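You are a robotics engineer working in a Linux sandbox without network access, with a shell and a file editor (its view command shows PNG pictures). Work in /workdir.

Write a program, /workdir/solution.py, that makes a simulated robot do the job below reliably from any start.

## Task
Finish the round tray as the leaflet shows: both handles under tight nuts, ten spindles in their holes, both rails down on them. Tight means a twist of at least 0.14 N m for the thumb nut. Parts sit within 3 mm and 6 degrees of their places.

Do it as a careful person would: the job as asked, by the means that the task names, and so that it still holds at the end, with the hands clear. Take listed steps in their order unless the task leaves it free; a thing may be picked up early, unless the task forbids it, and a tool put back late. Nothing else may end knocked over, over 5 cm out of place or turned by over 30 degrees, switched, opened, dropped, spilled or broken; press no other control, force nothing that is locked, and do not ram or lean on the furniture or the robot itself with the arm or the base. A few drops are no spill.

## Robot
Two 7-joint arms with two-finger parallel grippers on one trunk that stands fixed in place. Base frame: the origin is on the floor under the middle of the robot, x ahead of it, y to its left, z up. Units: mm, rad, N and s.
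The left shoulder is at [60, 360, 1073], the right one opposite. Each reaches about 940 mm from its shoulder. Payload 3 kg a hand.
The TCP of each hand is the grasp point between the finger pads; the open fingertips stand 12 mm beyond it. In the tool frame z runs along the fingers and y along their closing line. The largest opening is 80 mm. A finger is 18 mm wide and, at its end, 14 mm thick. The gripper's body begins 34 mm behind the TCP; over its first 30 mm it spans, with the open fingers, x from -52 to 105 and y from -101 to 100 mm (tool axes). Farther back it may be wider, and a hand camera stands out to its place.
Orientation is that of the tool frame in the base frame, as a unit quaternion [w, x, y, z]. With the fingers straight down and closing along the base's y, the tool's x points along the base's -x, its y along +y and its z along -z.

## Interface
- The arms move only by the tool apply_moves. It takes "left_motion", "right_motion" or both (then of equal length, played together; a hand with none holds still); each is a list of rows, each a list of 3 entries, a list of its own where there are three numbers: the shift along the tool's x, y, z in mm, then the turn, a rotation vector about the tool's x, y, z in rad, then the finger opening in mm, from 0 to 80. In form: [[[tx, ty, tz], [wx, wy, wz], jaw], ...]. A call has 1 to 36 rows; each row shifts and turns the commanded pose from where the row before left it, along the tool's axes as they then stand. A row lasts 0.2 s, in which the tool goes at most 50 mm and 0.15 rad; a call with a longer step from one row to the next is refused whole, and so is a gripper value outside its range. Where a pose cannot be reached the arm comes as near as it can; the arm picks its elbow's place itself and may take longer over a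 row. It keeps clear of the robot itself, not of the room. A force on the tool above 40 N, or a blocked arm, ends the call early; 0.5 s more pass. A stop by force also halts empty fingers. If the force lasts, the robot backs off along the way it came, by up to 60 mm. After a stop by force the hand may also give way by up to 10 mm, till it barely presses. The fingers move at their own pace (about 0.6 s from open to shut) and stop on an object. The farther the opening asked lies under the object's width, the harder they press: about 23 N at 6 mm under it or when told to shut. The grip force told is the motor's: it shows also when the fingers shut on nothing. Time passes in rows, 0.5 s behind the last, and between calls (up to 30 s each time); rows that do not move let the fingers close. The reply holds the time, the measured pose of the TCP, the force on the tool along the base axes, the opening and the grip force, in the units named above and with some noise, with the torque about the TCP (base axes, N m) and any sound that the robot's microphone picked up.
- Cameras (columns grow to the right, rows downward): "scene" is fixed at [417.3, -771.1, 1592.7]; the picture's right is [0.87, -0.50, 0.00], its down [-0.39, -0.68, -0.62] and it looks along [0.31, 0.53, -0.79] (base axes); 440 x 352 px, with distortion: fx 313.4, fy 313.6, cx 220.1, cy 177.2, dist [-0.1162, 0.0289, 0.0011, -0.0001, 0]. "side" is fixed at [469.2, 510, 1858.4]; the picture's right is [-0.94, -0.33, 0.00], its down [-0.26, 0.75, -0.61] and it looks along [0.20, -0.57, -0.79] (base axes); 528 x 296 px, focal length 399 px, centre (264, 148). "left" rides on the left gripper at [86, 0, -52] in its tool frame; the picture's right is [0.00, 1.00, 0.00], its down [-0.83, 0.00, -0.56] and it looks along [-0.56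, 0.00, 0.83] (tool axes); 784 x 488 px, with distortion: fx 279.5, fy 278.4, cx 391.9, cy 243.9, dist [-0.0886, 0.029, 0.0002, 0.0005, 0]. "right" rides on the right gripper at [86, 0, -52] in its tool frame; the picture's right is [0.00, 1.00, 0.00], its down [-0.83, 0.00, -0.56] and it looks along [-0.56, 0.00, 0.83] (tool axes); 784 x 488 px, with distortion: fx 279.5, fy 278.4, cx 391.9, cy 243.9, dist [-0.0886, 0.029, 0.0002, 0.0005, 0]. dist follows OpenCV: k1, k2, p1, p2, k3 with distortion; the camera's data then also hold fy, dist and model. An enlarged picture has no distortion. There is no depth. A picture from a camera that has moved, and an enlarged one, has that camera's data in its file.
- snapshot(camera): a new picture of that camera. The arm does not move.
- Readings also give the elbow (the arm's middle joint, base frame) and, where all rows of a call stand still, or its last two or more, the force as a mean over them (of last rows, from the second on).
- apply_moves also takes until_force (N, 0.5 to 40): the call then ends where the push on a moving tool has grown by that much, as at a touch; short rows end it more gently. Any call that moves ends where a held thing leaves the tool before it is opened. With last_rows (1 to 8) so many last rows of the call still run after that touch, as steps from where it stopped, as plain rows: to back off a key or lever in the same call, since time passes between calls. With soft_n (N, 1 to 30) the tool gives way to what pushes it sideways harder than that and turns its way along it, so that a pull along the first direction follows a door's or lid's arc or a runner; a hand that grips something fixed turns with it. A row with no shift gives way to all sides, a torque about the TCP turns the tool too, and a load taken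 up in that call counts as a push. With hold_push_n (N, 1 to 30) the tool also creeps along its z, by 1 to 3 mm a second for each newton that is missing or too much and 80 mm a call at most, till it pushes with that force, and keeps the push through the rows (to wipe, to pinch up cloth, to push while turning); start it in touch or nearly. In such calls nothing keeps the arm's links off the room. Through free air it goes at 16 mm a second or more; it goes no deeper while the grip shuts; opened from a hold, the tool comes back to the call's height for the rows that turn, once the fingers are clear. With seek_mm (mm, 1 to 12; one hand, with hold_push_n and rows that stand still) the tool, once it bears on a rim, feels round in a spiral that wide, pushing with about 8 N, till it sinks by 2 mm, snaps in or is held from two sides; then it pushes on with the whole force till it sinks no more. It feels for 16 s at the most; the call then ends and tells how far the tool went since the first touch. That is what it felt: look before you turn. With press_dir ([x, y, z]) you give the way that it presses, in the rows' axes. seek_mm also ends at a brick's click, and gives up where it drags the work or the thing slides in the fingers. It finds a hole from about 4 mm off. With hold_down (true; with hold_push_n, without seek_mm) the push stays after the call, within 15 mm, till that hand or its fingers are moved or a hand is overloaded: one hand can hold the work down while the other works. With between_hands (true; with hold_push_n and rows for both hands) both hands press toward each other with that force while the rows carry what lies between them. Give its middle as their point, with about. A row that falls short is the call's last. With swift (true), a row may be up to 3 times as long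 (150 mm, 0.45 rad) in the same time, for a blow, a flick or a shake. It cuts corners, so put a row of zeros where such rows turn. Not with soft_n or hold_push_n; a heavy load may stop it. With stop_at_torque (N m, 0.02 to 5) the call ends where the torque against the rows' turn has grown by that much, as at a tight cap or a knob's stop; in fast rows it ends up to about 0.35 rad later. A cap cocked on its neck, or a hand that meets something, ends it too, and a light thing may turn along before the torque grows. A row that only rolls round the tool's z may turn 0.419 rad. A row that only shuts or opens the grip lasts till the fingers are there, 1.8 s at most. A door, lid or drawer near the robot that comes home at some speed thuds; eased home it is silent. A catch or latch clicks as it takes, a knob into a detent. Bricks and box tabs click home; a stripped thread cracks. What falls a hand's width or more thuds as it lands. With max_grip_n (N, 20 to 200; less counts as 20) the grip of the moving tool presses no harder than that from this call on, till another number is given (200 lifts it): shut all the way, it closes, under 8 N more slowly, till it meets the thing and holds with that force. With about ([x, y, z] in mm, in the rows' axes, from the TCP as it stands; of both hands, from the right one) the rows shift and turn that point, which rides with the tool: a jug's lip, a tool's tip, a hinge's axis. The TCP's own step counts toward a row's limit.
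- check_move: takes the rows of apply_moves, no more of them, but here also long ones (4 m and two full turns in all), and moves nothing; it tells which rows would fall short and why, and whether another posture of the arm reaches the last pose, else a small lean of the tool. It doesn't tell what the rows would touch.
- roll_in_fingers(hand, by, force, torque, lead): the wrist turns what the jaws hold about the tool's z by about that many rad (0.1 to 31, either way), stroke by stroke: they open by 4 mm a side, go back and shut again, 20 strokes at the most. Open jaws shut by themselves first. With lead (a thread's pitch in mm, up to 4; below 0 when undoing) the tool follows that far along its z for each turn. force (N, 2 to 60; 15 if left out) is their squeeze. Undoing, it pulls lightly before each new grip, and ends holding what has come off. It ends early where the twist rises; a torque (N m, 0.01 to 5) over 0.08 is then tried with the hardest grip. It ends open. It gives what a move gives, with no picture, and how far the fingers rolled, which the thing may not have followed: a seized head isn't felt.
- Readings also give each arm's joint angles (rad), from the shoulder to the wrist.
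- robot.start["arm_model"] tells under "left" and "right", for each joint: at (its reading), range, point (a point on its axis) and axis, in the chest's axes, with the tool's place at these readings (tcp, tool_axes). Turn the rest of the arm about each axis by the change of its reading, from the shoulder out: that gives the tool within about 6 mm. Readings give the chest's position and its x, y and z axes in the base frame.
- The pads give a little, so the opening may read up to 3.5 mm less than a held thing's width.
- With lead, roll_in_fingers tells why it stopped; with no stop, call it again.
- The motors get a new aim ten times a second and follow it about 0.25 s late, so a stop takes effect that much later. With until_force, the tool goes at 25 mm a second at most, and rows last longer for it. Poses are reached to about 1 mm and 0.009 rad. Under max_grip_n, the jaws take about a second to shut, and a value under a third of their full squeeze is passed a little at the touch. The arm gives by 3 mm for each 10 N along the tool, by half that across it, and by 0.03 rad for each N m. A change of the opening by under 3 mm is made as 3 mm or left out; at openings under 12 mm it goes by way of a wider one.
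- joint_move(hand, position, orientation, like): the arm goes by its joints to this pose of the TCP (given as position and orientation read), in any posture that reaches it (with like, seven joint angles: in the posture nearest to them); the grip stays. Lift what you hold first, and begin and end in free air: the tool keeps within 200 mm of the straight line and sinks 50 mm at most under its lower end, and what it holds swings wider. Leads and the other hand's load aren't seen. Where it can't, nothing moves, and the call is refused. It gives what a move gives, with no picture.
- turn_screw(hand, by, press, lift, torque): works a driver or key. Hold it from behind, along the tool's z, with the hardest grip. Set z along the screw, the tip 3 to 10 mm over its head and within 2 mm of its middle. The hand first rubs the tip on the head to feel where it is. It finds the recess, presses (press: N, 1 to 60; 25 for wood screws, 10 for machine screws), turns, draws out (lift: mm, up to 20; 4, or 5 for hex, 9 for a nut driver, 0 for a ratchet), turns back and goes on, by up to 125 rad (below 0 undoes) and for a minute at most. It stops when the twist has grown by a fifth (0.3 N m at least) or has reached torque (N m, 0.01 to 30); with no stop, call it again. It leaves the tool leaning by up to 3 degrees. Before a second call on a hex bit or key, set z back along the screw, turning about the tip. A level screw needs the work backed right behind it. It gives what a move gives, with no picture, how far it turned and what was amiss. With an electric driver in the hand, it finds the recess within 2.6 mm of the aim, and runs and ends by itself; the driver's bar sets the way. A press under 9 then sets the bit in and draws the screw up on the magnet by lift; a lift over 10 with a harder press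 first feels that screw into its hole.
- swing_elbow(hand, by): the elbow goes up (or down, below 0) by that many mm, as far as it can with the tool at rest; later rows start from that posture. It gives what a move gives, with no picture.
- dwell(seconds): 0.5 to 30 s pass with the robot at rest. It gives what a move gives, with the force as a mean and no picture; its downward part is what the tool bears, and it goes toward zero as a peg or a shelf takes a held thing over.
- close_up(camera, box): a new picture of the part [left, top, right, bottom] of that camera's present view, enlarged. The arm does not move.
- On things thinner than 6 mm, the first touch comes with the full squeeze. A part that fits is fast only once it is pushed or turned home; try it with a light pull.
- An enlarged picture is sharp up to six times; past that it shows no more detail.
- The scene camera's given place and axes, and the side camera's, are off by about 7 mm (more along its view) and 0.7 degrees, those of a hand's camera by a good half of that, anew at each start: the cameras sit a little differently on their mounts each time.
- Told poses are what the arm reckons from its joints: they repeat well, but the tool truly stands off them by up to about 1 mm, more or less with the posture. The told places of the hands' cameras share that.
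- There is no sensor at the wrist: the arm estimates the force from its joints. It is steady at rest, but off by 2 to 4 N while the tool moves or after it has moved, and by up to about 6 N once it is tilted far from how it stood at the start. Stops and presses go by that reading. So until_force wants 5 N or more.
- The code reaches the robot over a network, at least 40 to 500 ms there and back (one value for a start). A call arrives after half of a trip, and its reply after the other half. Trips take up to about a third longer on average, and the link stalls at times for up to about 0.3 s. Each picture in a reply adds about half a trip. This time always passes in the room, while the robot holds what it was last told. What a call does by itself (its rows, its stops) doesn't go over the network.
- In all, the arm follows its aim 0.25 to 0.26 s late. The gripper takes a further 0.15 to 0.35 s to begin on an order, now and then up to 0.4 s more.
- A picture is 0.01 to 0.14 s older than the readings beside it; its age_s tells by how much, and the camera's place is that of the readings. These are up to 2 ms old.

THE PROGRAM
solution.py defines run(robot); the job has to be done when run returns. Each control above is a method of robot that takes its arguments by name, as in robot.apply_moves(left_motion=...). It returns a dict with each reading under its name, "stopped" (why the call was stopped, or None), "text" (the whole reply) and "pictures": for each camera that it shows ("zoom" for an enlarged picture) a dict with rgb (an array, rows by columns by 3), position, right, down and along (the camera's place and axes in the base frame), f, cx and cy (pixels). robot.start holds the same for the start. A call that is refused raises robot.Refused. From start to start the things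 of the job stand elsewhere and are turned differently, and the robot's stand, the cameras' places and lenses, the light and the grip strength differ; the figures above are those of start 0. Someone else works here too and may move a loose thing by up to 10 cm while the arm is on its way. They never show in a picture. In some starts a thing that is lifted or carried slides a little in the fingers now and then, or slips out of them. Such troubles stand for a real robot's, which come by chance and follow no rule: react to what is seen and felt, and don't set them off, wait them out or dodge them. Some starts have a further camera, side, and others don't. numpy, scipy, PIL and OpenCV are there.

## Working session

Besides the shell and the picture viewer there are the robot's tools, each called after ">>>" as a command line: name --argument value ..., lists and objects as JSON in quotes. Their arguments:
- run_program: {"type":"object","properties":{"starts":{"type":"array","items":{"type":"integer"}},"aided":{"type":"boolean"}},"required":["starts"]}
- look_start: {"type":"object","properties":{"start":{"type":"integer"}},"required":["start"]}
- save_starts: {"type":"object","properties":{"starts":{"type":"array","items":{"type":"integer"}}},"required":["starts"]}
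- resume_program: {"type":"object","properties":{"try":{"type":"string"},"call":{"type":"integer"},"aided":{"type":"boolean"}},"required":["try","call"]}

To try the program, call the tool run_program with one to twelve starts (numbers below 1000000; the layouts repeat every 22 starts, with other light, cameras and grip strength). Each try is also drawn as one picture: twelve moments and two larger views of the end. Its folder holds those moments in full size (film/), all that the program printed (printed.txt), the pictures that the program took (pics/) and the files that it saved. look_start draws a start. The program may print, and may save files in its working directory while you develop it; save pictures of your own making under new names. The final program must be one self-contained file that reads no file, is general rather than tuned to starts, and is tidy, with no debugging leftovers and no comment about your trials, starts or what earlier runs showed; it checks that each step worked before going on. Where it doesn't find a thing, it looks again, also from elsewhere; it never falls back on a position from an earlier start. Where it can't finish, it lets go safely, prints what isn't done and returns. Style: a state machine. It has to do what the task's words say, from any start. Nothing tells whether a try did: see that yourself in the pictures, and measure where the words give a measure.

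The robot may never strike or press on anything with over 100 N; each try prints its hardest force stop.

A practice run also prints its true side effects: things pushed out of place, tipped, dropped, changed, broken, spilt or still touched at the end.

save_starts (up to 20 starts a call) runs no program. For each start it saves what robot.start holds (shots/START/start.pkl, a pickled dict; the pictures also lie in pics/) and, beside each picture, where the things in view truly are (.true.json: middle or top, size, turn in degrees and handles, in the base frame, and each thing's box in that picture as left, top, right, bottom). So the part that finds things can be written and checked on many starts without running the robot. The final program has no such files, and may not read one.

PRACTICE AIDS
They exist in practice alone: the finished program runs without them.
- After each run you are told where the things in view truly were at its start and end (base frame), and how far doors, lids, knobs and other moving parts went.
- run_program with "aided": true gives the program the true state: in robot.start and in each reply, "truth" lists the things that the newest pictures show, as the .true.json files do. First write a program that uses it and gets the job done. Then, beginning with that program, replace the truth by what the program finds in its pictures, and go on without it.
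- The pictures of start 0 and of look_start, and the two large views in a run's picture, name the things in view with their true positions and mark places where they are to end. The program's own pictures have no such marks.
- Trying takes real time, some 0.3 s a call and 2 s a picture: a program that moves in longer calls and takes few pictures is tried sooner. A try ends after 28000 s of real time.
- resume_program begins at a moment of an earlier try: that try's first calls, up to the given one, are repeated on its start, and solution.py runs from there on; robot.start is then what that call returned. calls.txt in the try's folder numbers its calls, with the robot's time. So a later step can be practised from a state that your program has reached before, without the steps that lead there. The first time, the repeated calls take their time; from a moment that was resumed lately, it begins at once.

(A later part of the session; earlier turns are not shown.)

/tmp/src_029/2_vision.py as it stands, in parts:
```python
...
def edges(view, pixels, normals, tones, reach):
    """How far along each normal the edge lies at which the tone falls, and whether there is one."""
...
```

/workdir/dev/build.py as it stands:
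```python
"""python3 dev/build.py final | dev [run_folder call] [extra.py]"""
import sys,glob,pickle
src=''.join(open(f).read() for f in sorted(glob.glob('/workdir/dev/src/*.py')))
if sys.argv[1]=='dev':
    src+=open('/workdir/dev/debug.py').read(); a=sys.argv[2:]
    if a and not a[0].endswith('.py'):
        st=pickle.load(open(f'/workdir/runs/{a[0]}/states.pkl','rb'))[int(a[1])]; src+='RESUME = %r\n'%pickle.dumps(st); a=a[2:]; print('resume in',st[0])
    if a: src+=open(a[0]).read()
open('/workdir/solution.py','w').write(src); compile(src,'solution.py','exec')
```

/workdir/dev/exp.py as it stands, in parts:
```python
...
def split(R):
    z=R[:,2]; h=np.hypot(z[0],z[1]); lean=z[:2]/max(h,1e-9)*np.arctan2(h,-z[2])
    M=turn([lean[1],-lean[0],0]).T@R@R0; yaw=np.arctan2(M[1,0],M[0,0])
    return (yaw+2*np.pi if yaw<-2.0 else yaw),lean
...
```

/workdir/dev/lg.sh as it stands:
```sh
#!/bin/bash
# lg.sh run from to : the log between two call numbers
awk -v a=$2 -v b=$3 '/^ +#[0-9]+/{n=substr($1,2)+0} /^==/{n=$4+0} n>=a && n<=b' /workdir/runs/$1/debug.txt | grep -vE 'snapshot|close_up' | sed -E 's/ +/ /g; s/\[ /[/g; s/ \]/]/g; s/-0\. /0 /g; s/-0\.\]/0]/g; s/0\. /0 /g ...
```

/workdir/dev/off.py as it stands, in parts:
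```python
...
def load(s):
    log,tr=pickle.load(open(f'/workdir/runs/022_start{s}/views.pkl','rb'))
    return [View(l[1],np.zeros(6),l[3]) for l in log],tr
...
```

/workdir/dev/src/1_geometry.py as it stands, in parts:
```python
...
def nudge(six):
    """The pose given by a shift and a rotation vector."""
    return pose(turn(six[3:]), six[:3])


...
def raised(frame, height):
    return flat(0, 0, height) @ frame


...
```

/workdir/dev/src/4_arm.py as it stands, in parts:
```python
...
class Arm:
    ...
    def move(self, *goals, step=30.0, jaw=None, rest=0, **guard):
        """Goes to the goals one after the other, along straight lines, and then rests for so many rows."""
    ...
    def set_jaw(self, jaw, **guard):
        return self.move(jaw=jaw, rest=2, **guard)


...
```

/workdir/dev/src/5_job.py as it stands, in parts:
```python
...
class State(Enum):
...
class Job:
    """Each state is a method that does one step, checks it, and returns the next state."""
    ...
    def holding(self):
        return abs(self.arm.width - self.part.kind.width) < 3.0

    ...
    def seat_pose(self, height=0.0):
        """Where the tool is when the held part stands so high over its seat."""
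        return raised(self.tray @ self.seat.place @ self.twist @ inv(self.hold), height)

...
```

>>> run_program --starts '[29,31,32,33,35,36]'

```text
start 29: the program ran to its end; ended at 965 s after 526 calls; force stops 2, the hardest at 120 N; side effects: gt round on the floor; gt spindle1 on the floor; gt spindle3 on the floor; gt spindle5 on the floor; gt spindle9 on the floor; picture: runs/035_start29/film.png
truly, at the start (base frame, mm): rose tray board middle [762.0, -270.0, 747.0], turned -92.0 degrees; spindle middle [867.0, 103.0, 758.0], turned -91.0 degrees; spindle middle [866.0, 38.0, 758.0], turned -91.0 degrees; spindle middle [865.0, -27.0, 758.0], turned -91.0 degrees; spindle middle [812.0, 103.0, 758.0], turned -91.0 degrees; spindle middle [811.0, 38.0, 758.0], turned -91.0 degrees; spindle middle [810.0, -27.0, 758.0], turned -91.0 degrees; spindle middle [757.0, 104.0, 758.0], turned -91.0 degrees; spindle middle [756.0, 39.0, 758.0], turned -91.0 degrees; spindle middle [755.0, -26.0, 758.0], turned -91.0 degrees; spindle middle [702.0, 105.0, 758.0], turned -91.0 degrees; curved rail middle [757.0, -505.0, 736.0], turned 4.0 degrees; bow handle middle [765.0, -612.0, 748.0], turned -86.0 degrees; curved rail middle [761.0, -557.0, 736.0], turned 4.0 degrees; bow handle middle [768.0, -657.0, 748.0], turned -86.0 degrees; thumb nut middle [649.0, 115.0, 739.0], turned -1.0 degrees
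truly, at the end (base frame, mm): rose tray board middle [198.0, -676.0, 77.0], turned -148.0 degrees; spindle middle [599.0, -165.0, 728.0], turned -69.0 degrees; spindle middle [59.0, -595.0, 8.0], turned 3.0 degrees; spindle middle [651.0, -458.0, 728.0], turned 81.0 degrees; spindle middle [444.0, 67.0, 8.0], turned 99.0 degrees; spindle middle [776.0, 29.0, 749.0], turned 101.0 degrees; spindle middle [521.0, -375.0, 8.0], turned 49.0 degrees; spindle middle [630.0, -84.0, 728.0], turned 86.0 degrees; spindle middle [994.0, -462.0, 43.0], turned 52.0 degrees; spindle middle [117.0, -589.0, 149.0], turned 138.0 degrees; spindle middle [253.0, -100.0, 8.0], turned -105.0 degrees; curved rail middle [757.0, -505.0, 736.0], turned 4.0 degrees; bow handle middle [765.0, -612.0, 748.0], turned -86.0 degrees; curved rail middle [761.0, -557.0, 736.0], turned 4.0 degrees; bow handle middle [768.0, -657.0, 748.0], turned -86.0 degrees; thumb nut middle [639.0, 116.0, 739.0], turned -1.0 degrees
Not done: near spindle 5, near rail.

start 31: the program ran to its end; ended at 233 s after 129 calls; force stops 1, the hardest at 50 N; side effects: gt round on the floor; gt spindle7 on the floor; gt spindle9 on the floor; picture: runs/035_start31/film.png
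truly, at the start (base frame, mm): rose tray board middle [747.0, -255.0, 747.0], turned -91.0 degrees; spindle middle [870.0, 100.0, 758.0], turned -90.0 degrees; spindle middle [870.0, 35.0, 758.0], turned -90.0 degrees; spindle middle [870.0, -30.0, 758.0], turned -90.0 degrees; spindle middle [815.0, 100.0, 758.0], turned -90.0 degrees; spindle middle [815.0, 35.0, 758.0], turned -90.0 degrees; spindle middle [815.0, -30.0, 758.0], turned -90.0 degrees; spindle middle [760.0, 100.0, 758.0], turned -90.0 degrees; spindle middle [760.0, 35.0, 758.0], turned -90.0 degrees; spindle middle [760.0, -30.0, 758.0], turned -90.0 degrees; spindle middle [705.0, 100.0, 758.0], turned -90.0 degrees; curved rail middle [760.0, -493.0, 736.0], turned 6.0 degrees; bow handle middle [772.0, -600.0, 748.0], turned -84.0 degrees; curved rail middle [766.0, -545.0, 736.0], turned 6.0 degrees; bow handle middle [776.0, -645.0, 748.0], turned -84.0 degrees; thumb nut middle [652.0, 110.0, 739.0], turned 0.0 degrees
truly, at the end (base frame, mm): rose tray board middle [277.0, -634.0, 38.0], turned 143.0 degrees; spindle middle [759.0, 105.0, 758.0], turned -78.0 degrees; spindle middle [757.0, 41.0, 758.0], turned -73.0 degrees; spindle middle [756.0, -25.0, 758.0], turned -107.0 degrees; spindle middle [704.0, 108.0, 758.0], turned -100.0 degrees; spindle middle [702.0, 42.0, 758.0], turned -106.0 degrees; spindle middle [701.0, -23.0, 758.0], turned -136.0 degrees; spindle middle [649.0, 101.0, 762.0], turned -107.0 degrees; spindle middle [311.0, -778.0, 8.0], turned -73.0 degrees; spindle middle [573.0, 57.0, 749.0], turned 13.0 degrees; spindle middle [888.0, 413.0, 8.0], turned -173.0 degrees; curved rail middle [760.0, -493.0, 736.0], turned 6.0 degrees; bow handle middle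 [772.0, -600.0, 748.0], turned -84.0 degrees; curved rail middle [766.0, -545.0, 736.0], turned 6.0 degrees; bow handle middle [776.0, -645.0, 748.0], turned -84.0 degrees; thumb nut middle [546.0, 119.0, 739.0], turned -3.0 degrees
Not done: near spindle 2, near spindle 3, near spindle 4, near spindle 5, near rail.

start 32: the program ran to its end; ended at 420 s after 241 calls; force stops 0; side effects: none; picture: runs/035_start32/film.png
truly, at the start (base frame, mm): rose tray board middle [768.0, -259.0, 747.0], turned -87.0 degrees; spindle middle [870.0, 100.0, 758.0], turned -90.0 degrees; spindle middle [870.0, 35.0, 758.0], turned -90.0 degrees; spindle middle [870.0, -30.0, 758.0], turned -90.0 degrees; spindle middle [815.0, 100.0, 758.0], turned -90.0 degrees; spindle middle [815.0, 35.0, 758.0], turned -90.0 degrees; spindle middle [815.0, -30.0, 758.0], turned -90.0 degrees; spindle middle [760.0, 100.0, 758.0], turned -90.0 degrees; spindle middle [760.0, 35.0, 758.0], turned -90.0 degrees; spindle middle [760.0, -30.0, 758.0], turned -90.0 degrees; spindle middle [705.0, 100.0, 758.0], turned -90.0 degrees; curved rail middle [756.0, -494.0, 736.0], turned -2.0 degrees; bow handle middle [752.0, -601.0, 748.0], turned -92.0 degrees; curved rail middle [754.0, -546.0, 736.0], turned -2.0 degrees; bow handle middle [750.0, -646.0, 748.0], turned -92.0 degrees; thumb nut middle [652.0, 110.0, 739.0], turned 0.0 degrees
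truly, at the end (base frame, mm): rose tray board middle [769.0, -225.0, 747.0], turned -109.0 degrees; spindle middle [975.0, -208.0, 728.0], turned -6.0 degrees; spindle middle [625.0, -217.0, 781.0], turned -90.0 degrees; spindle middle [763.0, -28.0, 758.0], turned -90.0 degrees; spindle middle [708.0, 102.0, 758.0], turned -89.0 degrees; spindle middle [708.0, 37.0, 758.0], turned -90.0 degrees; spindle middle [708.0, -27.0, 758.0], turned -90.0 degrees; spindle middle [654.0, 102.0, 758.0], turned -91.0 degrees; spindle middle [559.0, -177.0, 728.0], turned -111.0 degrees; spindle middle [653.0, -27.0, 758.0], turned -90.0 degrees; spindle middle [599.0, 103.0, 758.0], turned -91.0 degrees; curved rail middle [756.0, -494.0, 736.0], turned -2.0 degrees; bow handle middle [752.0, -601.0, 748.0], turned -92.0 degrees; curved rail middle [754.0, -546.0, 736.0], turned -2.0 degrees; bow handle middle [750.0, -646.0, 748.0], turned -92.0 degrees; thumb nut middle [550.0, 114.0, 739.0], turned -1.0 degrees
Not done: near spindle 4, near spindle 5, near rail.

start 33: the program ran to its end; ended at 1379 s after 724 calls; force stops 3, the hardest at 1065 N; side effects: gt spindle1 on the floor; gt spindle3 on the floor; gt spindle4 on the floor; gt spindle5 on the floor; gt spindle8 on the floor; gt spindle9 on the floor; picture: runs/035_start33/film.png
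truly, at the start (base frame, mm): rose tray board middle [745.0, -261.0, 747.0], turned -93.0 degrees; spindle middle [870.0, 100.0, 758.0], turned -90.0 degrees; spindle middle [870.0, 35.0, 758.0], turned -90.0 degrees; spindle middle [870.0, -30.0, 758.0], turned -90.0 degrees; spindle middle [815.0, 100.0, 758.0], turned -90.0 degrees; spindle middle [815.0, 35.0, 758.0], turned -90.0 degrees; spindle middle [815.0, -30.0, 758.0], turned -90.0 degrees; spindle middle [760.0, 100.0, 758.0], turned -90.0 degrees; spindle middle [760.0, 35.0, 758.0], turned -90.0 degrees; spindle middle [760.0, -30.0, 758.0], turned -90.0 degrees; spindle middle [705.0, 100.0, 758.0], turned -90.0 degrees; curved rail middle [761.0, -493.0, 736.0], turned 1.0 degrees; bow handle middle [763.0, -601.0, 748.0], turned -89.0 degrees; curved rail middle [762.0, -545.0, 736.0], turned 1.0 degrees; bow handle middle [765.0, -646.0, 748.0], turned -89.0 degrees; thumb nut middle [652.0, 110.0, 739.0], turned 0.0 degrees
truly, at the end (base frame, mm): rose tray board middle [950.0, -348.0, 747.0], turned -125.0 degrees; spindle middle [965.0, -478.0, 43.0], turned 63.0 degrees; spindle middle [175.0, -198.0, 8.0], turned 51.0 degrees; spindle middle [899.0, -414.0, 728.0], turned -54.0 degrees; spindle middle [242.0, -362.0, 8.0], turned 109.0 degrees; spindle middle [679.0, -618.0, 8.0], turned -138.0 degrees; spindle middle [414.0, -153.0, 8.0], turned -14.0 degrees; spindle middle [604.0, -111.0, 728.0], turned -178.0 degrees; spindle middle [704.0, 54.0, 749.0], turned 38.0 degrees; spindle middle [700.0, -116.0, 8.0], turned -90.0 degrees; spindle middle [388.0, -175.0, 8.0], turned -25.0 degrees; curved rail middle [761.0, -493.0, 736.0], turned 1.0 degrees; bow handle middle [763.0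, -601.0, 748.0], turned -89.0 degrees; curved rail middle [762.0, -545.0, 736.0], turned 1.0 degrees; bow handle middle [764.0, -646.0, 748.0], turned -89.0 degrees; thumb nut middle [642.0, 114.0, 739.0], turned -2.0 degrees
Not done: near spindle 1, near spindle 2, near spindle 3, near spindle 4, near spindle 5, near rail.

start 35: the program ran to its end; ended at 1006 s after 576 calls; force stops 0; side effects: gt spindle3 on the floor; picture: runs/035_start35/film.png
truly, at the start (base frame, mm): rose tray board middle [770.0, -271.0, 747.0], turned -91.0 degrees; spindle middle [871.0, 90.0, 758.0], turned -95.0 degrees; spindle middle [866.0, 26.0, 758.0], turned -95.0 degrees; spindle middle [860.0, -39.0, 758.0], turned -95.0 degrees; spindle middle [816.0, 95.0, 758.0], turned -95.0 degrees; spindle middle [811.0, 31.0, 758.0], turned -95.0 degrees; spindle middle [805.0, -34.0, 758.0], turned -95.0 degrees; spindle middle [762.0, 100.0, 758.0], turned -95.0 degrees; spindle middle [756.0, 35.0, 758.0], turned -95.0 degrees; spindle middle [750.0, -29.0, 758.0], turned -95.0 degrees; spindle middle [707.0, 105.0, 758.0], turned -95.0 degrees; curved rail middle [777.0, -497.0, 736.0], turned 1.0 degrees; bow handle middle [779.0, -604.0, 748.0], turned -89.0 degrees; curved rail middle [778.0, -549.0, 736.0], turned 1.0 degrees; bow handle middle [780.0, -649.0, 748.0], turned -89.0 degrees; thumb nut middle [655.0, 120.0, 739.0], turned -5.0 degrees
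truly, at the end (base frame, mm): rose tray board middle [805.0, -203.0, 749.0], turned -136.0 degrees; spindle middle [963.0, -80.0, 728.0], turned 10.0 degrees; spindle middle [560.0, 36.0, 737.0], turned -168.0 degrees; spindle middle [617.0, -148.0, 728.0], turned -124.0 degrees; spindle middle [131.0, 285.0, 8.0], turned -168.0 degrees; spindle middle [709.0, 34.0, 758.0], turned -90.0 degrees; spindle middle [738.0, -392.0, 728.0], turned -72.0 degrees; spindle middle [836.0, -22.0, 728.0], turned -77.0 degrees; spindle middle [667.0, -105.0, 728.0], turned -35.0 degrees; spindle middle [842.0, -259.0, 760.0], turned -135.0 degrees; spindle middle [854.0, 10.0, 728.0], turned -71.0 degrees; curved rail middle [777.0, -497.0, 736.0], turned 1.0 degrees; bow handle middle [779.0, -604.0, 748.0], turned -89.0 degrees; curved rail middle [778.0, -549.0, 736.0], turned 1.0 degrees; bow handle middle [780.0, -649.0, 748.0], turned -89.0 degrees; thumb nut middle [554.0, 124.0, 739.0], turned -5.0 degrees
Not done: near spindle 4, near spindle 5, near rail.

start 36: the program ran to its end; ended at 1262 s after 726 calls; force stops 2, the hardest at 79 N; side effects: gt spindle7 is still touched; picture: runs/035_start36/film.png
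truly, at the start (base frame, mm): rose tray board middle [754.0, -260.0, 747.0], turned -87.0 degrees; spindle middle [872.0, 106.0, 758.0], turned -91.0 degrees; spindle middle [871.0, 41.0, 758.0], turned -91.0 degrees; spindle middle [869.0, -24.0, 758.0], turned -91.0 degrees; spindle middle [817.0, 107.0, 758.0], turned -91.0 degrees; spindle middle [816.0, 42.0, 758.0], turned -91.0 degrees; spindle middle [814.0, -23.0, 758.0], turned -91.0 degrees; spindle middle [762.0, 108.0, 758.0], turned -91.0 degrees; spindle middle [761.0, 43.0, 758.0], turned -91.0 degrees; spindle middle [760.0, -22.0, 758.0], turned -91.0 degrees; spindle middle [707.0, 109.0, 758.0], turned -91.0 degrees; curved rail middle [758.0, -501.0, 736.0], turned -3.0 degrees; bow handle middle [753.0, -609.0, 748.0], turned -93.0 degrees; curved rail middle [756.0, -553.0, 736.0], turned -3.0 degrees; bow handle middle [751.0, -653.0, 748.0], turned -93.0 degrees; thumb nut middle [654.0, 120.0, 739.0], turned -1.0 degrees
truly, at the end (base frame, mm): rose tray board middle [789.0, -248.0, 747.0], turned -94.0 degrees; spindle middle [668.0, -232.0, 768.0], turned -176.0 degrees; spindle middle [580.0, -298.0, 728.0], turned 60.0 degrees; spindle middle [613.0, -360.0, 728.0], turned -163.0 degrees; spindle middle [695.0, -89.0, 728.0], turned -53.0 degrees; spindle middle [664.0, -290.0, 768.0], turned 146.0 degrees; spindle middle [608.0, -120.0, 728.0], turned -147.0 degrees; spindle middle [624.0, -107.0, 728.0], turned 33.0 degrees; spindle middle [-165.0, -152.0, 748.0], turned 86.0 degrees; spindle middle [662.0, -115.0, 728.0], turned 12.0 degrees; spindle middle [700.0, -359.0, 768.0], turned 90.0 degrees; curved rail middle [758.0, -501.0, 736.0], turned -3.0 degrees; bow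 handle middle [753.0, -609.0, 748.0], turned -93.0 degrees; curved rail middle [756.0, -553.0, 736.0], turned -3.0 degrees; bow handle middle [751.0, -653.0, 748.0], turned -93.0 degrees; thumb nut middle [637.0, 125.0, 739.0], turned -4.0 degrees
Not done: near spindle 1, near spindle 2, near spindle 3, near spindle 4, near spindle 5, near rail.
```

```bash
cd /workdir/runs; for s in 29 31 32 33 35 36; do echo "-- $s: $(wc -l < 035_start$s/cyc.txt)"; grep -E ' 1$|LOST' 035_start$s/cyc.txt | tr '\n' ';'; echo; done; grep -hE 'STOP' 035_start{29,31,33,36}/debug.txt | cut -c1-230
```

```text
-- 29: 49
LOST 6;LOST 5;LOST 3;1 -0.08 0.11 -1.0 -0.25 -0.31 0.0 -0.2 -0.0 1;LOST 7;LOST 7;LOST 4;LOST 7;LOST 0;
-- 31: 7
LOST 6;
-- 32: 12
LOST 5;LOST 2;LOST 2;
-- 33: 89
11 0.24 -0.36 -1.21 0.36 0.08 0.3 1.7 -1.0 1;LOST 1;LOST 6;7 0.65 0.14 -1.29 0.38 -0.03 -0.2 -0.1 0.2 1;LOST 14;LOST 10;LOST 10;12 0.26 -0.43 -0.8 0.78 -0.2 0.0 0.0 0.0 1;8 0.01 -0.1 -1.2 0.46 0.27 -0.0 0.1 -0.1 1;0 0.34 0.59 -1.95 0.36 0.49 1.1 -0.1 0.4 1;
-- 35: 45
LOST 4;6 0.59 -0.23 -2.66 0.39 0.09 2.0 -0.1 0.6 1;LOST 7;1 -0.36 1.13 -1.85 -0.31 1.05 0.7 -1.2 -1.6 1;LOST 5;LOST 1;LOST 7;6 0.12 -0.07 -2.0 0.03 -0.64 -0.1 -0.1 0.5 1;
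-- 36: 88
11 0.37 -0.26 -1.54 0.26 -0.39 -0.9 -0.2 -0.0 1;LOST 19;0 -0.61 0.11 -0.94 -0.71 0.21 1.7 0.0 -0.5 1;2 -0.09 0.1 -1.4 0.3 -0.1 0.0 0.0 0.0 1;11 -0.2 0.19 -1.7 -0.19 0.29 0.1 -0.0 -0.0 1;LOST 13;LOST 14;LOST 3;LOST 1;LOST 4;
  #159 t309 apply n14 [ 619.9 -264.2  789.1] y1.80 [-0.03  0.13] f [-2.   2.1  0. ] w 15.1 g25 STOP stopped in row 14 (right hand): the force on the tool changed by as much as was asked; the commanded pose now lies on the row's li
  #177 t335 apply n2 [ 621.2 -262.9  790.2] y1.80 [-0.03  0.14] f [-1.3  1.4 -0.6] w 0.0  STOP stopped in row 2 (right hand): the force on the tool passed its limit at 40 N (the readings are from after the stop); the commanded pos
  #469 t837 apply n2 [ 587.8 -326.3  798.7] y1.42 [0.02 0.  ] f [-1.   1.   0.7] w 28.4  STOP stopped in row 2 (right hand): the force on the tool passed its limit at 120 N (the readings are from after the stop); the commanded pos
  #522 t955 apply n33 [801.6  39.5 781.9] y0.52 [0.35 0.2 ] f [0.4 2.4 0.2] w 14.8 g26 STOP stopped in row 32 (right hand): the force on the tool changed by as much as was asked; the commanded pose now lies on the row's line, as f
  #83 t150 apply n2 [ 641.8 -164.2  791.3] y1.82 [-0.02  0.13] f [ 2.7 -3.4  1.2] w 27.4  STOP stopped in row 2 (right hand): the force on the tool passed its limit at 50 N (the readings are from after the stop); the commanded pos
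  #107 t224 apply n2 [ 646.  -158.3  802.1] y1.80 [0.03 0.04] f [0.6 0.9 0.2] w 16.0  STOP stopped in row 2 (right hand): the force on the tool passed its limit at 584 N (the readings are from after the stop); the commanded pose i
  #480 t894 apply n2 [ 603.2 -199.   797. ] y1.79 [0.02 0.01] f [-0.4  1.9 -0.8] w 28.0  STOP stopped in row 1 (right hand): the force on the tool passed its limit at 400 N (the readings are from after the stop); the commanded pos
  #657 t1213 apply n2 [ 550.  -303.4  812.2] y1.74 [-0.02  0.34] f [ 1.9 -0.2  1.3] w 28.2  STOP stopped in row 2 (right hand): the force on the tool passed its limit at 1065 N (the readings are from after the stop); the commanded
  #222 t404 apply n2 [ 603.  -202.2  793.1] y1.88 [-0.11  0.35] f [-0.1 -1.2 -0.8] w 31.2  STOP stopped in row 2 (right hand): the force on the tool passed its limit at 79 N (the readings are from after the stop); the commanded po
  #254 t463 apply n5 [ 646.8 -249.4  813.9] y1.55 [0.01 0.13] f [0.8 0.2 0.1] w 15.2 g26 STOP stopped in row 4 (right hand): the force on the tool changed by as much as was asked; the commanded pose now lies on the row's line, as 
  #481 t816 apply n2 [ 660.6 -194.4  793.8] y1.78 [ 0. -0.] f [ 1.3 -0.3 -0.6] w 28.1  STOP stopped in row 2 (right hand): the force on the tool passed its limit at 79 N (the readings are from after the stop); the commanded pose i
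  #566 t959 apply n14 [ 647.2 -235.3  803.5] y1.75 [0. 0.] f [ 0.7  0.2 -0.2] w 14.8 g26 STOP stopped in row 4 (right hand): the force on the tool changed by as much as was asked; the commanded pose now lies on the row's line, as 
```

```bash
cd /workdir; dev/lg.sh 035_start31 75 112 210; cat runs/035_start31/cyc.txt
```

```text
 #75 t138 n2 [639.4 -161.4 790] y1.82 [-0.03 0.13] f [0.6 1.3 0] w 28.1 
 #76 t139 n2 [639.4 -161.4 790] y1.82 [-0.03 0.13] f [0.4 1.3 0] w 28.1 
 #77 t140 n2 [639.4 -161.4 790] y1.82 [-0.03 0.13] f [0.6 1.2 0] w 15.0 g35 
 #78 t143 n9 [639.1 -162.3 790] y1.82 [-0.03 0.13] f [0.4 1. 0.9] w 15.0 g35 
 #79 t144 n2 [639.1 -162.3 790] y1.82 [-0.03 0.13] f [0.4 1.2 -0.1] w 28.1 
 #80 t145 n2 [639.5 -161.1 788.7] y1.82 [-0.03 0.13] f [1.2 0.8 -0.2] w 28.1 
 #81 t146 n2 [639.5 -161.1 788.7] y1.82 [-0.03 0.13] f [0.9 1.1 0] w 15.9 g35 
 #82 t149 n8 [639.4 -161.4 790.6] y1.82 [-0.03 0.13] f [1.1 0.9 1.1] w 15.9 g34 
 #83 t150 n2 [641.8 -164.2 791.3] y1.82 [-0.02 0.13] f [2.7 -3.4 1.2] w 27.4 STOP row 2 : the force on the tool passed its limit at 50 N (the readings are from after the stop); the commanded pose is now the me 
 #84 t151 n2 [637. -158.5 789.3] y1.82 [-0.03 0.13] f [0.9 0.7 -0.1] w 28.1 ['stops so far: 1, the hardest at 50 N']
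 #85 t152 n2 [637. -158.7 790] y1.82 [-0.03 0.13] f [-0.5 -0.7 4.5] w 0.0 g27 ['heard: thud, thud, thud, thud', 'stops so far: 1, the hardest at 50 N']
 #86 t154 n2 [637.6 -158.5 791.5] y1.82 [-0.03 0.13] f [0.7 -0.4 6.6] w 28.1 ['stops so far: 1, the hardest at 50 N']
 #87 t155 n4 [637.4 -158.1 808.8] y1.82 [-0.04 0.13] f [1.3 1.1 -0.3] w 28.1 ['heard: thud, thud, thud, thud', 'stops so far: 1, the hardest at 50 N']
== CHOOSE call 87 t155 cpu15 near spindle 1 try1
== SEARCH call 87 t155 cpu15 near spindle 2 try0
 #88 t156 n4 [636.9 -158.8 866.2] y1.82 [-0.04 0.13] f [1.1 -0.7 -0.3] w 28.1 ['heard: thud', 'stops so far: 1, the hardest at 50 N']
 #89 t161 n19 [691.1 42.4 950.1] y3.71 [0 0] f [0 -0.4 1.3] w 80.0 ['stops so far: 1, the hardest at 50 N']
 #91 t165 n16 [691.8 42.7 950] y2.14 [0 0] f [1.6 0.5 0.3] w 80.0 ['stops so far: 1, the hardest at 50 N']
 #93 t169 n16 [691.7 42.3 950.1] y0.57 [0 0.01] f [0.3 0.7 -0.5] w 80.0 ['stops so far: 1, the hardest at 50 N']
 #95 t172 n16 [692.1 42.4 950.3] y-1.00 [0 0] f [1.9 1.3 0.2] w 80.0 ['stops so far: 1, the hardest at 50 N']
 fit tray v4 r3.0 0.02 [748.1 -254.8 760.3] d [0.8 0 0.1 0 0 0.2]
 marks 0.01
 #97 t176 n14 [746.4 -254.6 951.3] y-1.42 [0 0] f [0.5 -0.3 0.5] w 80.0 ['stops so far: 1, the hardest at 50 N']
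 #99 t180 n16 [746.5 -254.6 950.5] y0.15 [0.01 0] f [0.6 0.5 0.4] w 80.0 ['stops so far: 1, the hardest at 50 N']
 #101 t184 n16 [746.8 -255.1 950.7] y1.72 [0 0] f [2.1 -0.5 0.4] w 80.0 ['stops so far: 1, the hardest at 50 N']
 #103 t188 n16 [747. -254.8 950.6] y3.29 [0 0] f [1.6 0 0.1] w 80.0 ['stops so far: 1, the hardest at 50 N']
 #105 t190 n6 [657.4 -254.4 950.7] y3.31 [0 0.01] f [-0.1 0.6 0.1] w 80.0 ['stops so far: 1, the hardest at 50 N']
 #107 t193 n16 [657.6 -254.7 950.3] y1.75 [0 0] f [0.4 0.5 0.2] w 80.0 ['stops so far: 1, the hardest at 50 N']
 #109 t197 n16 [657.9 -254.8 950.7] y0.17 [0 0] f [0.6 0 -0.3] w 80.0 ['stops so far: 1, the hardest at 50 N']
 #111 t201 n16 [657.5 -254.7 950.5] y-1.40 [0 0] f [0.6 -0.1 0.3] w 80.0 ['stops so far: 1, the hardest at 50 N']
0 0.12 -0.27 -0.42 0.12 -0.27 0.1 0.2 0.2 0
1 0.41 0.87 -1.47 0.53 0.61 -1.7 -0.5 0.2 0
2 -0.24 -0.44 -1.18 -0.48 -0.59 0.8 0.7 0.1 0
3 0.03 0.34 -0.71 -0.15 -0.03 -0.0 0.2 0.0 0
4 0.79 0.52 -0.11 0.64 0.49 0.1 0.0 -1.0 0
5 0.01 0.16 -1.92 -0.23 -0.03 -4.5 0.5 0.7 0
LOST 6
```

```bash
cd /workdir/runs; cat > /tmp/c1.py <<'E'
import numpy as np,glob,sys
np.set_printoptions(precision=2,suppress=True,linewidth=200)
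R=[]
for f in sorted(glob.glob(f'/workdir/runs/{sys.argv[1]}_start*/cyc.txt')):
    first=len(R)
    for l in open(f):
        w=l.split()
        if w[0]=='LOST':
            if int(w[1])>0: R[-1][-1]=1
            else: print('lost at first release',f)
        else: R.append([float(x) for x in w])
R=np.array(R); bad=R[:,-1]>0; print(len(R),bad.sum())
def tab(name,v,edges):
    print(name,' '.join(f"[{a},{b}):{int(bad[m].sum())}/{m.sum()}" for a,b in zip(edges,edges[1:]) for m in [(v>=a)&(v<b)]))
tab('gap',-R[:,3],[-2,-.2,0,.2,.4,.6,.8,1,1.3,1.6,2,4])
tab('|dx|',abs(R[:,1]),[0,.15,.3,.5,.8,2]); tab('|dy|',abs(R[:,2]),[0,.15,.3,.5,.8,2])
tab('fz',R[:,8],[-9,-3,-2,-1,-.5,-.2,.2,.5,1,9]); tab('fxy',np.hypot(R[:,6],R[:,7]),[0,.2,.5,1,2,9])
print(R[bad&(R[:,3]>-.8)])
E
python3 /tmp/c1.py 035
```

```text
lost at first release /workdir/runs/035_start29/cyc.txt
262 40
gap [-2,-0.2):0/1 [-0.2,0):0/23 [0,0.2):0/36 [0.2,0.4):0/27 [0.4,0.6):1/19 [0.6,0.8):0/15 [0.8,1):4/17 [1,1.3):7/27 [1.3,1.6):8/47 [1.6,2):14/26 [2,4):6/24
|dx| [0,0.15):12/103 [0.15,0.3):12/61 [0.3,0.5):7/48 [0.5,0.8):9/43 [0.8,2):0/7
|dy| [0,0.15):15/120 [0.15,0.3):13/76 [0.3,0.5):6/40 [0.5,0.8):5/22 [0.8,2):1/4
fz [-9,-3):0/0 [-3,-2):2/9 [-2,-1):1/11 [-1,-0.5):3/24 [-0.5,-0.2):2/19 [-0.2,0.2):22/163 [0.2,0.5):6/30 [0.5,1):4/5 [1,9):0/1
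fxy [0,0.2):19/103 [0.2,0.5):3/71 [0.5,1):4/31 [1,2):7/34 [2,9):7/23
[[ 0.    0.62  0.12 -0.46  0.62  0.12 -0.4  -0.9  -0.4   1.  ]]
```

```bash
cd /workdir; ls runs/035_start29/film | head -20; python3 - <<'E'
import cv2,glob,numpy as np
fs=sorted(glob.glob('/workdir/runs/035_start29/film/*'))
print([cv2.imread(f).shape for f in fs][-3:])
E
ls shots/1/pics; python3 - <<'E'
import json,glob
for f in glob.glob('/workdir/shots/1/pics/*scene*.true.json'):
    d=json.load(open(f))
    for t in (d if isinstance(d,list) else d.get('things',d)):
        if 'tray' in str(t): print(t)
E
grep -h -B1 -A0 'w 28' runs/034_start33/debug.txt | grep -A1 -E '#(571|749|521) ' | cut -c1-120
```

```text
00_0s.png
01_43s.png
02_93s.png
03_140s.png
04_175s.png
05_250s.png
06_309s.png
07_429s.png
08_532s.png
09_734s.png
10_858s.png
11_965s.png
[(400, 640, 3), (400, 640, 3), (400, 640, 3)]
000_left.json
000_left.png
000_left.true.json
000_right.json
000_right.png
000_right.true.json
000_scene.json
000_scene.png
000_scene.true.json
000_side.json
000_side.png
000_side.true.json
{'name': 'rose tray board', 'centre': [765.0, -265.0, 747.0], 'size': [320.0, 320.0, 54.0], 'yaw': -90.0, 'tilt': 0, 'foot_top_z': [720.0, 774.0], 'box': [159, 175, 279, 235]}
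  #571 t1342 apply n2 [ 815.4 -223.9  789.3] y1.75 [ 0.01 -0.08] f [ 1.8 -1.1  3.7] w 15.0 g30  
  #572 t1343 apply n2 [ 815.1 -224.1  788.7] y1.75 [ 0.01 -0.08] f [1.  0.  0.4] w 28.0   
--
  #749 t1695 apply n2 [ 535.3 -251.1  789. ] y1.75 [ 0.   -0.01] f [ 0.8 -0.9  3.9] w 15.0 g30  
  #750 t1696 apply n2 [ 535.3 -251.   788.9] y1.75 [ 0.   -0.01] f [ 0.2 -0.8  1.4] w 28.0   
```

View /workdir/runs/035_start29/film.png

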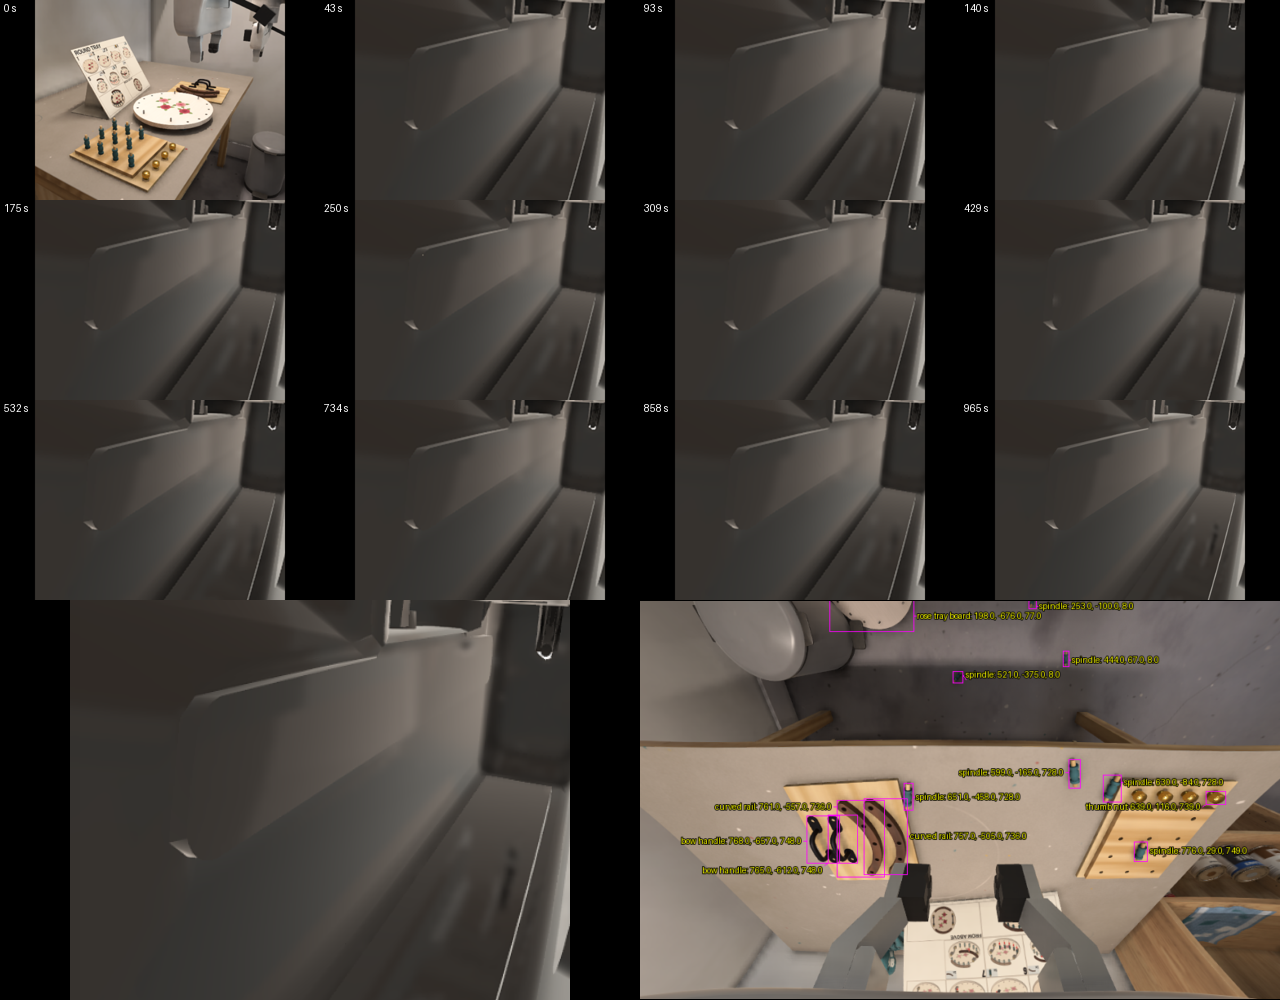

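```bash
cd /workdir; cat > /tmp/x3.py <<'E'
TOTAL = [0]; rng = np.random.default_rng(int(abs(time.time()*1000)) % 100000); _out = open('cyc.txt', 'w')
def press(job, way, g):
    arm = job.arm; zs = []
    for _ in range(4):
        before = arm.tool[2, 3]
        if way == 0: ok = arm.move(raised(arm.aim, -1.2), step=0.4, rest=1, until_force=5) and before - arm.tool[2, 3] > 0.4
        else: ok = arm.move(raised(arm.aim, -3.6), step=0.4, until_force=5)
        zs.append(round(arm.tool[2, 3] - g, 1))
        if not ok: break
    return zs, bool(arm.stopped)
_ins = Job.insert
def _insert(self):
    ok = _ins(self)
    if ok: print('first', *press(self, 1, self.seat_pose()[2, 3]), file=_out, flush=True)
    return ok
Job.insert = _insert
def HOOK(job, state):
    if state is State.CHOOSE and not job.seats[0].done:
        for s in job.seats[:12]: s.done = True
    if state is State.CHECK:
        arm = job.arm; r = job.robot; base = arm.tool.copy(); last = {}
        rd = arm.read
        def read(reply, aim=None): last['t'] = reply['text']; last['f'] = np.array(reply['right_ft_force']); rd(reply, aim)
        arm.read = read
        for n in range(14):
            if TOTAL[0] >= 42: return None
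            TOTAL[0] += 1
            arm.move(base, rest=1, jaw=28); arm.set_jaw(0); g = arm.tool.copy()
            if not job.holding(): print('LOST', n, file=_out, flush=True); return None
            want = np.r_[rng.uniform(-.5, .5), rng.uniform(-.4, .4), -rng.uniform(0, 1.6)]
            arm.move(g @ nudge([0, 0, -4, 0, 0, 0]), g @ nudge([*want, 0, 0, 0]), step=1.2, rest=2); z0 = arm.tool[2, 3] - g[2, 3]; f0 = last['f'][2]
            zs, st = press(job, n % 2, g[2, 3]); f1 = last['f'][2]
            arm.move(arm.tool, rest=1); z2 = arm.tool[2, 3] - g[2, 3]; f2 = last['f'][2]
            arm.set_jaw(28); thud = 'thud' in last['t']
            print('AB'[n % 2], '%.1f' % z0, zs, 'S' if st else '-', 'z %.1f %.1f' % (z2, arm.tool[2, 3] - g[2, 3]), 'f', f0, f1, f2, last['f'][2], 'THUD' if thud else '', file=_out, flush=True)
            if thud: return None
        del arm.read
    return state
E
python3 dev/build.py dev /tmp/x3.py
```

```text
(no output)
```

>>> run_program --starts '[29,31,33,36]'

```text
start 29: the program ran to its end; ended at 155 s after 70 calls; force stops 0; side effects: gt spindle7 is still touched; picture: runs/036_start29/film.png
truly, at the start (base frame, mm): rose tray board middle [762.0, -270.0, 747.0], turned -92.0 degrees; spindle middle [867.0, 103.0, 758.0], turned -91.0 degrees; spindle middle [866.0, 38.0, 758.0], turned -91.0 degrees; spindle middle [865.0, -27.0, 758.0], turned -91.0 degrees; spindle middle [812.0, 103.0, 758.0], turned -91.0 degrees; spindle middle [811.0, 38.0, 758.0], turned -91.0 degrees; spindle middle [810.0, -27.0, 758.0], turned -91.0 degrees; spindle middle [757.0, 104.0, 758.0], turned -91.0 degrees; spindle middle [756.0, 39.0, 758.0], turned -91.0 degrees; spindle middle [755.0, -26.0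, 758.0], turned -91.0 degrees; spindle middle [702.0, 105.0, 758.0], turned -91.0 degrees; curved rail middle [757.0, -505.0, 736.0], turned 4.0 degrees; bow handle middle [765.0, -612.0, 748.0], turned -86.0 degrees; curved rail middle [761.0, -557.0, 736.0], turned 4.0 degrees; bow handle middle [768.0, -657.0, 748.0], turned -86.0 degrees; thumb nut middle [649.0, 115.0, 739.0], turned -1.0 degrees
truly, at the end (base frame, mm): rose tray board middle [730.0, -241.0, 747.0], turned -78.0 degrees; spindle middle [761.0, 103.0, 758.0], turned -92.0 degrees; spindle middle [759.0, 38.0, 758.0], turned -92.0 degrees; spindle middle [757.0, -26.0, 758.0], turned -91.0 degrees; spindle middle [706.0, 104.0, 758.0], turned -92.0 degrees; spindle middle [704.0, 40.0, 758.0], turned -92.0 degrees; spindle middle [702.0, -25.0, 758.0], turned -91.0 degrees; spindle middle [651.0, 105.0, 758.0], turned -92.0 degrees; spindle middle [649.0, -190.0, 768.0], turned 45.0 degrees; spindle middle [647.0, -23.0, 758.0], turned -91.0 degrees; spindle middle [596.0, 107.0, 758.0], turned -92.0 degrees; curved rail middle [757.0, -505.0, 736.0], turned 4.0 degrees; bow handle middle [765.0, -612.0, 748.0], turned -86.0 degrees; curved rail middle [761.0, -557.0, 736.0], turned 4.0 degrees; bow handle middle [768.0, -657.0, 748.0], turned -86.0 degrees; thumb nut middle [547.0, 120.0, 739.0], turned -3.0 degrees

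start 31: the program ran to its end; ended at 643 s after 417 calls; force stops 0; side effects: none; picture: runs/036_start31/film.png
truly, at the start (base frame, mm): rose tray board middle [747.0, -255.0, 747.0], turned -91.0 degrees; spindle middle [870.0, 100.0, 758.0], turned -90.0 degrees; spindle middle [870.0, 35.0, 758.0], turned -90.0 degrees; spindle middle [870.0, -30.0, 758.0], turned -90.0 degrees; spindle middle [815.0, 100.0, 758.0], turned -90.0 degrees; spindle middle [815.0, 35.0, 758.0], turned -90.0 degrees; spindle middle [815.0, -30.0, 758.0], turned -90.0 degrees; spindle middle [760.0, 100.0, 758.0], turned -90.0 degrees; spindle middle [760.0, 35.0, 758.0], turned -90.0 degrees; spindle middle [760.0, -30.0, 758.0], turned -90.0 degrees; spindle middle [705.0, 100.0, 758.0], turned -90.0 degrees; curved rail middle [760.0, -493.0, 736.0], turned 6.0 degrees; bow handle middle [772.0, -600.0, 748.0], turned -84.0 degrees; curved rail middle [766.0, -545.0, 736.0], turned 6.0 degrees; bow handle middle [776.0, -645.0, 748.0], turned -84.0 degrees; thumb nut middle [652.0, 110.0, 739.0], turned 0.0 degrees
truly, at the end (base frame, mm): rose tray board middle [749.0, -259.0, 747.0], turned -89.0 degrees; spindle middle [615.0, -212.0, 777.0], turned -17.0 degrees; spindle middle [607.0, -260.0, 777.0], turned -34.0 degrees; spindle middle [758.0, -32.0, 758.0], turned -91.0 degrees; spindle middle [616.0, -309.0, 777.0], turned -44.0 degrees; spindle middle [704.0, 34.0, 758.0], turned -92.0 degrees; spindle middle [703.0, -30.0, 758.0], turned -91.0 degrees; spindle middle [651.0, 100.0, 758.0], turned -92.0 degrees; spindle middle [639.0, -168.0, 777.0], turned -14.0 degrees; spindle middle [648.0, -29.0, 758.0], turned -91.0 degrees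; spindle middle [596.0, 102.0, 758.0], turned -92.0 degrees; curved rail middle [760.0, -493.0, 736.0], turned 6.0 degrees; bow handle middle [772.0, -600.0, 748.0], turned -84.0 degrees; curved rail middle [766.0, -545.0, 736.0], turned 6.0 degrees; bow handle middle [776.0, -645.0, 748.0], turned -84.0 degrees; thumb nut middle [548.0, 115.0, 739.0], turned -3.0 degrees

start 33: the program ran to its end; ended at 780 s after 416 calls; force stops 1, the hardest at 40 N; side effects: none; picture: runs/036_start33/film.png
truly, at the start (base frame, mm): rose tray board middle [745.0, -261.0, 747.0], turned -93.0 degrees; spindle middle [870.0, 100.0, 758.0], turned -90.0 degrees; spindle middle [870.0, 35.0, 758.0], turned -90.0 degrees; spindle middle [870.0, -30.0, 758.0], turned -90.0 degrees; spindle middle [815.0, 100.0, 758.0], turned -90.0 degrees; spindle middle [815.0, 35.0, 758.0], turned -90.0 degrees; spindle middle [815.0, -30.0, 758.0], turned -90.0 degrees; spindle middle [760.0, 100.0, 758.0], turned -90.0 degrees; spindle middle [760.0, 35.0, 758.0], turned -90.0 degrees; spindle middle [760.0, -30.0, 758.0], turned -90.0 degrees; spindle middle [705.0, 100.0, 758.0], turned -90.0 degrees; curved rail middle [761.0, -493.0, 736.0], turned 1.0 degrees; bow handle middle [763.0, -601.0, 748.0], turned -89.0 degrees; curved rail middle [762.0, -545.0, 736.0], turned 1.0 degrees; bow handle middle [765.0, -646.0, 748.0], turned -89.0 degrees; thumb nut middle [652.0, 110.0, 739.0], turned 0.0 degrees
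truly, at the end (base frame, mm): rose tray board middle [744.0, -260.0, 747.0], turned -93.0 degrees; spindle middle [612.0, -205.0, 777.0], turned 132.0 degrees; spindle middle [601.0, -253.0, 777.0], turned -18.0 degrees; spindle middle [764.0, -27.0, 758.0], turned -90.0 degrees; spindle middle [607.0, -303.0, 777.0], turned 162.0 degrees; spindle middle [709.0, 37.0, 758.0], turned -90.0 degrees; spindle middle [709.0, -27.0, 758.0], turned -90.0 degrees; spindle middle [654.0, 102.0, 758.0], turned -90.0 degrees; spindle middle [580.0, -152.0, 728.0], turned 100.0 degrees; spindle middle [654.0, -27.0, 758.0], turned -90.0 degrees; spindle middle [599.0, 103.0, 758.0], turned -91.0 degrees; curved rail middle [761.0, -493.0, 736.0], turned 1.0 degrees; bow handle middle [763.0, -601.0, 748.0], turned -89.0 degrees; curved rail middle [762.0, -545.0, 736.0], turned 1.0 degrees; bow handle middle [765.0, -646.0, 748.0], turned -89.0 degrees; thumb nut middle [549.0, 114.0, 739.0], turned -1.0 degrees

start 36: the program ran to its end; ended at 721 s after 430 calls; force stops 0; side effects: none; picture: runs/036_start36/film.png
truly, at the start (base frame, mm): rose tray board middle [754.0, -260.0, 747.0], turned -87.0 degrees; spindle middle [872.0, 106.0, 758.0], turned -91.0 degrees; spindle middle [871.0, 41.0, 758.0], turned -91.0 degrees; spindle middle [869.0, -24.0, 758.0], turned -91.0 degrees; spindle middle [817.0, 107.0, 758.0], turned -91.0 degrees; spindle middle [816.0, 42.0, 758.0], turned -91.0 degrees; spindle middle [814.0, -23.0, 758.0], turned -91.0 degrees; spindle middle [762.0, 108.0, 758.0], turned -91.0 degrees; spindle middle [761.0, 43.0, 758.0], turned -91.0 degrees; spindle middle [760.0, -22.0, 758.0], turned -91.0 degrees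; spindle middle [707.0, 109.0, 758.0], turned -91.0 degrees; curved rail middle [758.0, -501.0, 736.0], turned -3.0 degrees; bow handle middle [753.0, -609.0, 748.0], turned -93.0 degrees; curved rail middle [756.0, -553.0, 736.0], turned -3.0 degrees; bow handle middle [751.0, -653.0, 748.0], turned -93.0 degrees; thumb nut middle [654.0, 120.0, 739.0], turned -1.0 degrees
truly, at the end (base frame, mm): rose tray board middle [756.0, -261.0, 747.0], turned -87.0 degrees; spindle middle [620.0, -219.0, 777.0], turned -17.0 degrees; spindle middle [614.0, -268.0, 777.0], turned -31.0 degrees; spindle middle [755.0, -23.0, 758.0], turned -92.0 degrees; spindle middle [625.0, -317.0, 777.0], turned -43.0 degrees; spindle middle [703.0, 43.0, 758.0], turned -92.0 degrees; spindle middle [700.0, -21.0, 758.0], turned -92.0 degrees; spindle middle [650.0, 110.0, 758.0], turned -92.0 degrees; spindle middle [643.0, -175.0, 777.0], turned -23.0 degrees; spindle middle [645.0, -19.0, 758.0], turned -92.0 degrees; spindle middle [595.0, 112.0, 758.0], turned -92.0 degrees; curved rail middle [758.0, -501.0, 736.0], turned -3.0 degrees; bow handle middle [753.0, -609.0, 748.0], turned -93.0 degrees; curved rail middle [756.0, -553.0, 736.0], turned -3.0 degrees; bow handle middle [751.0, -653.0, 748.0], turned -93.0 degrees; thumb nut middle [544.0, 125.0, 739.0], turned -3.0 degrees
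```

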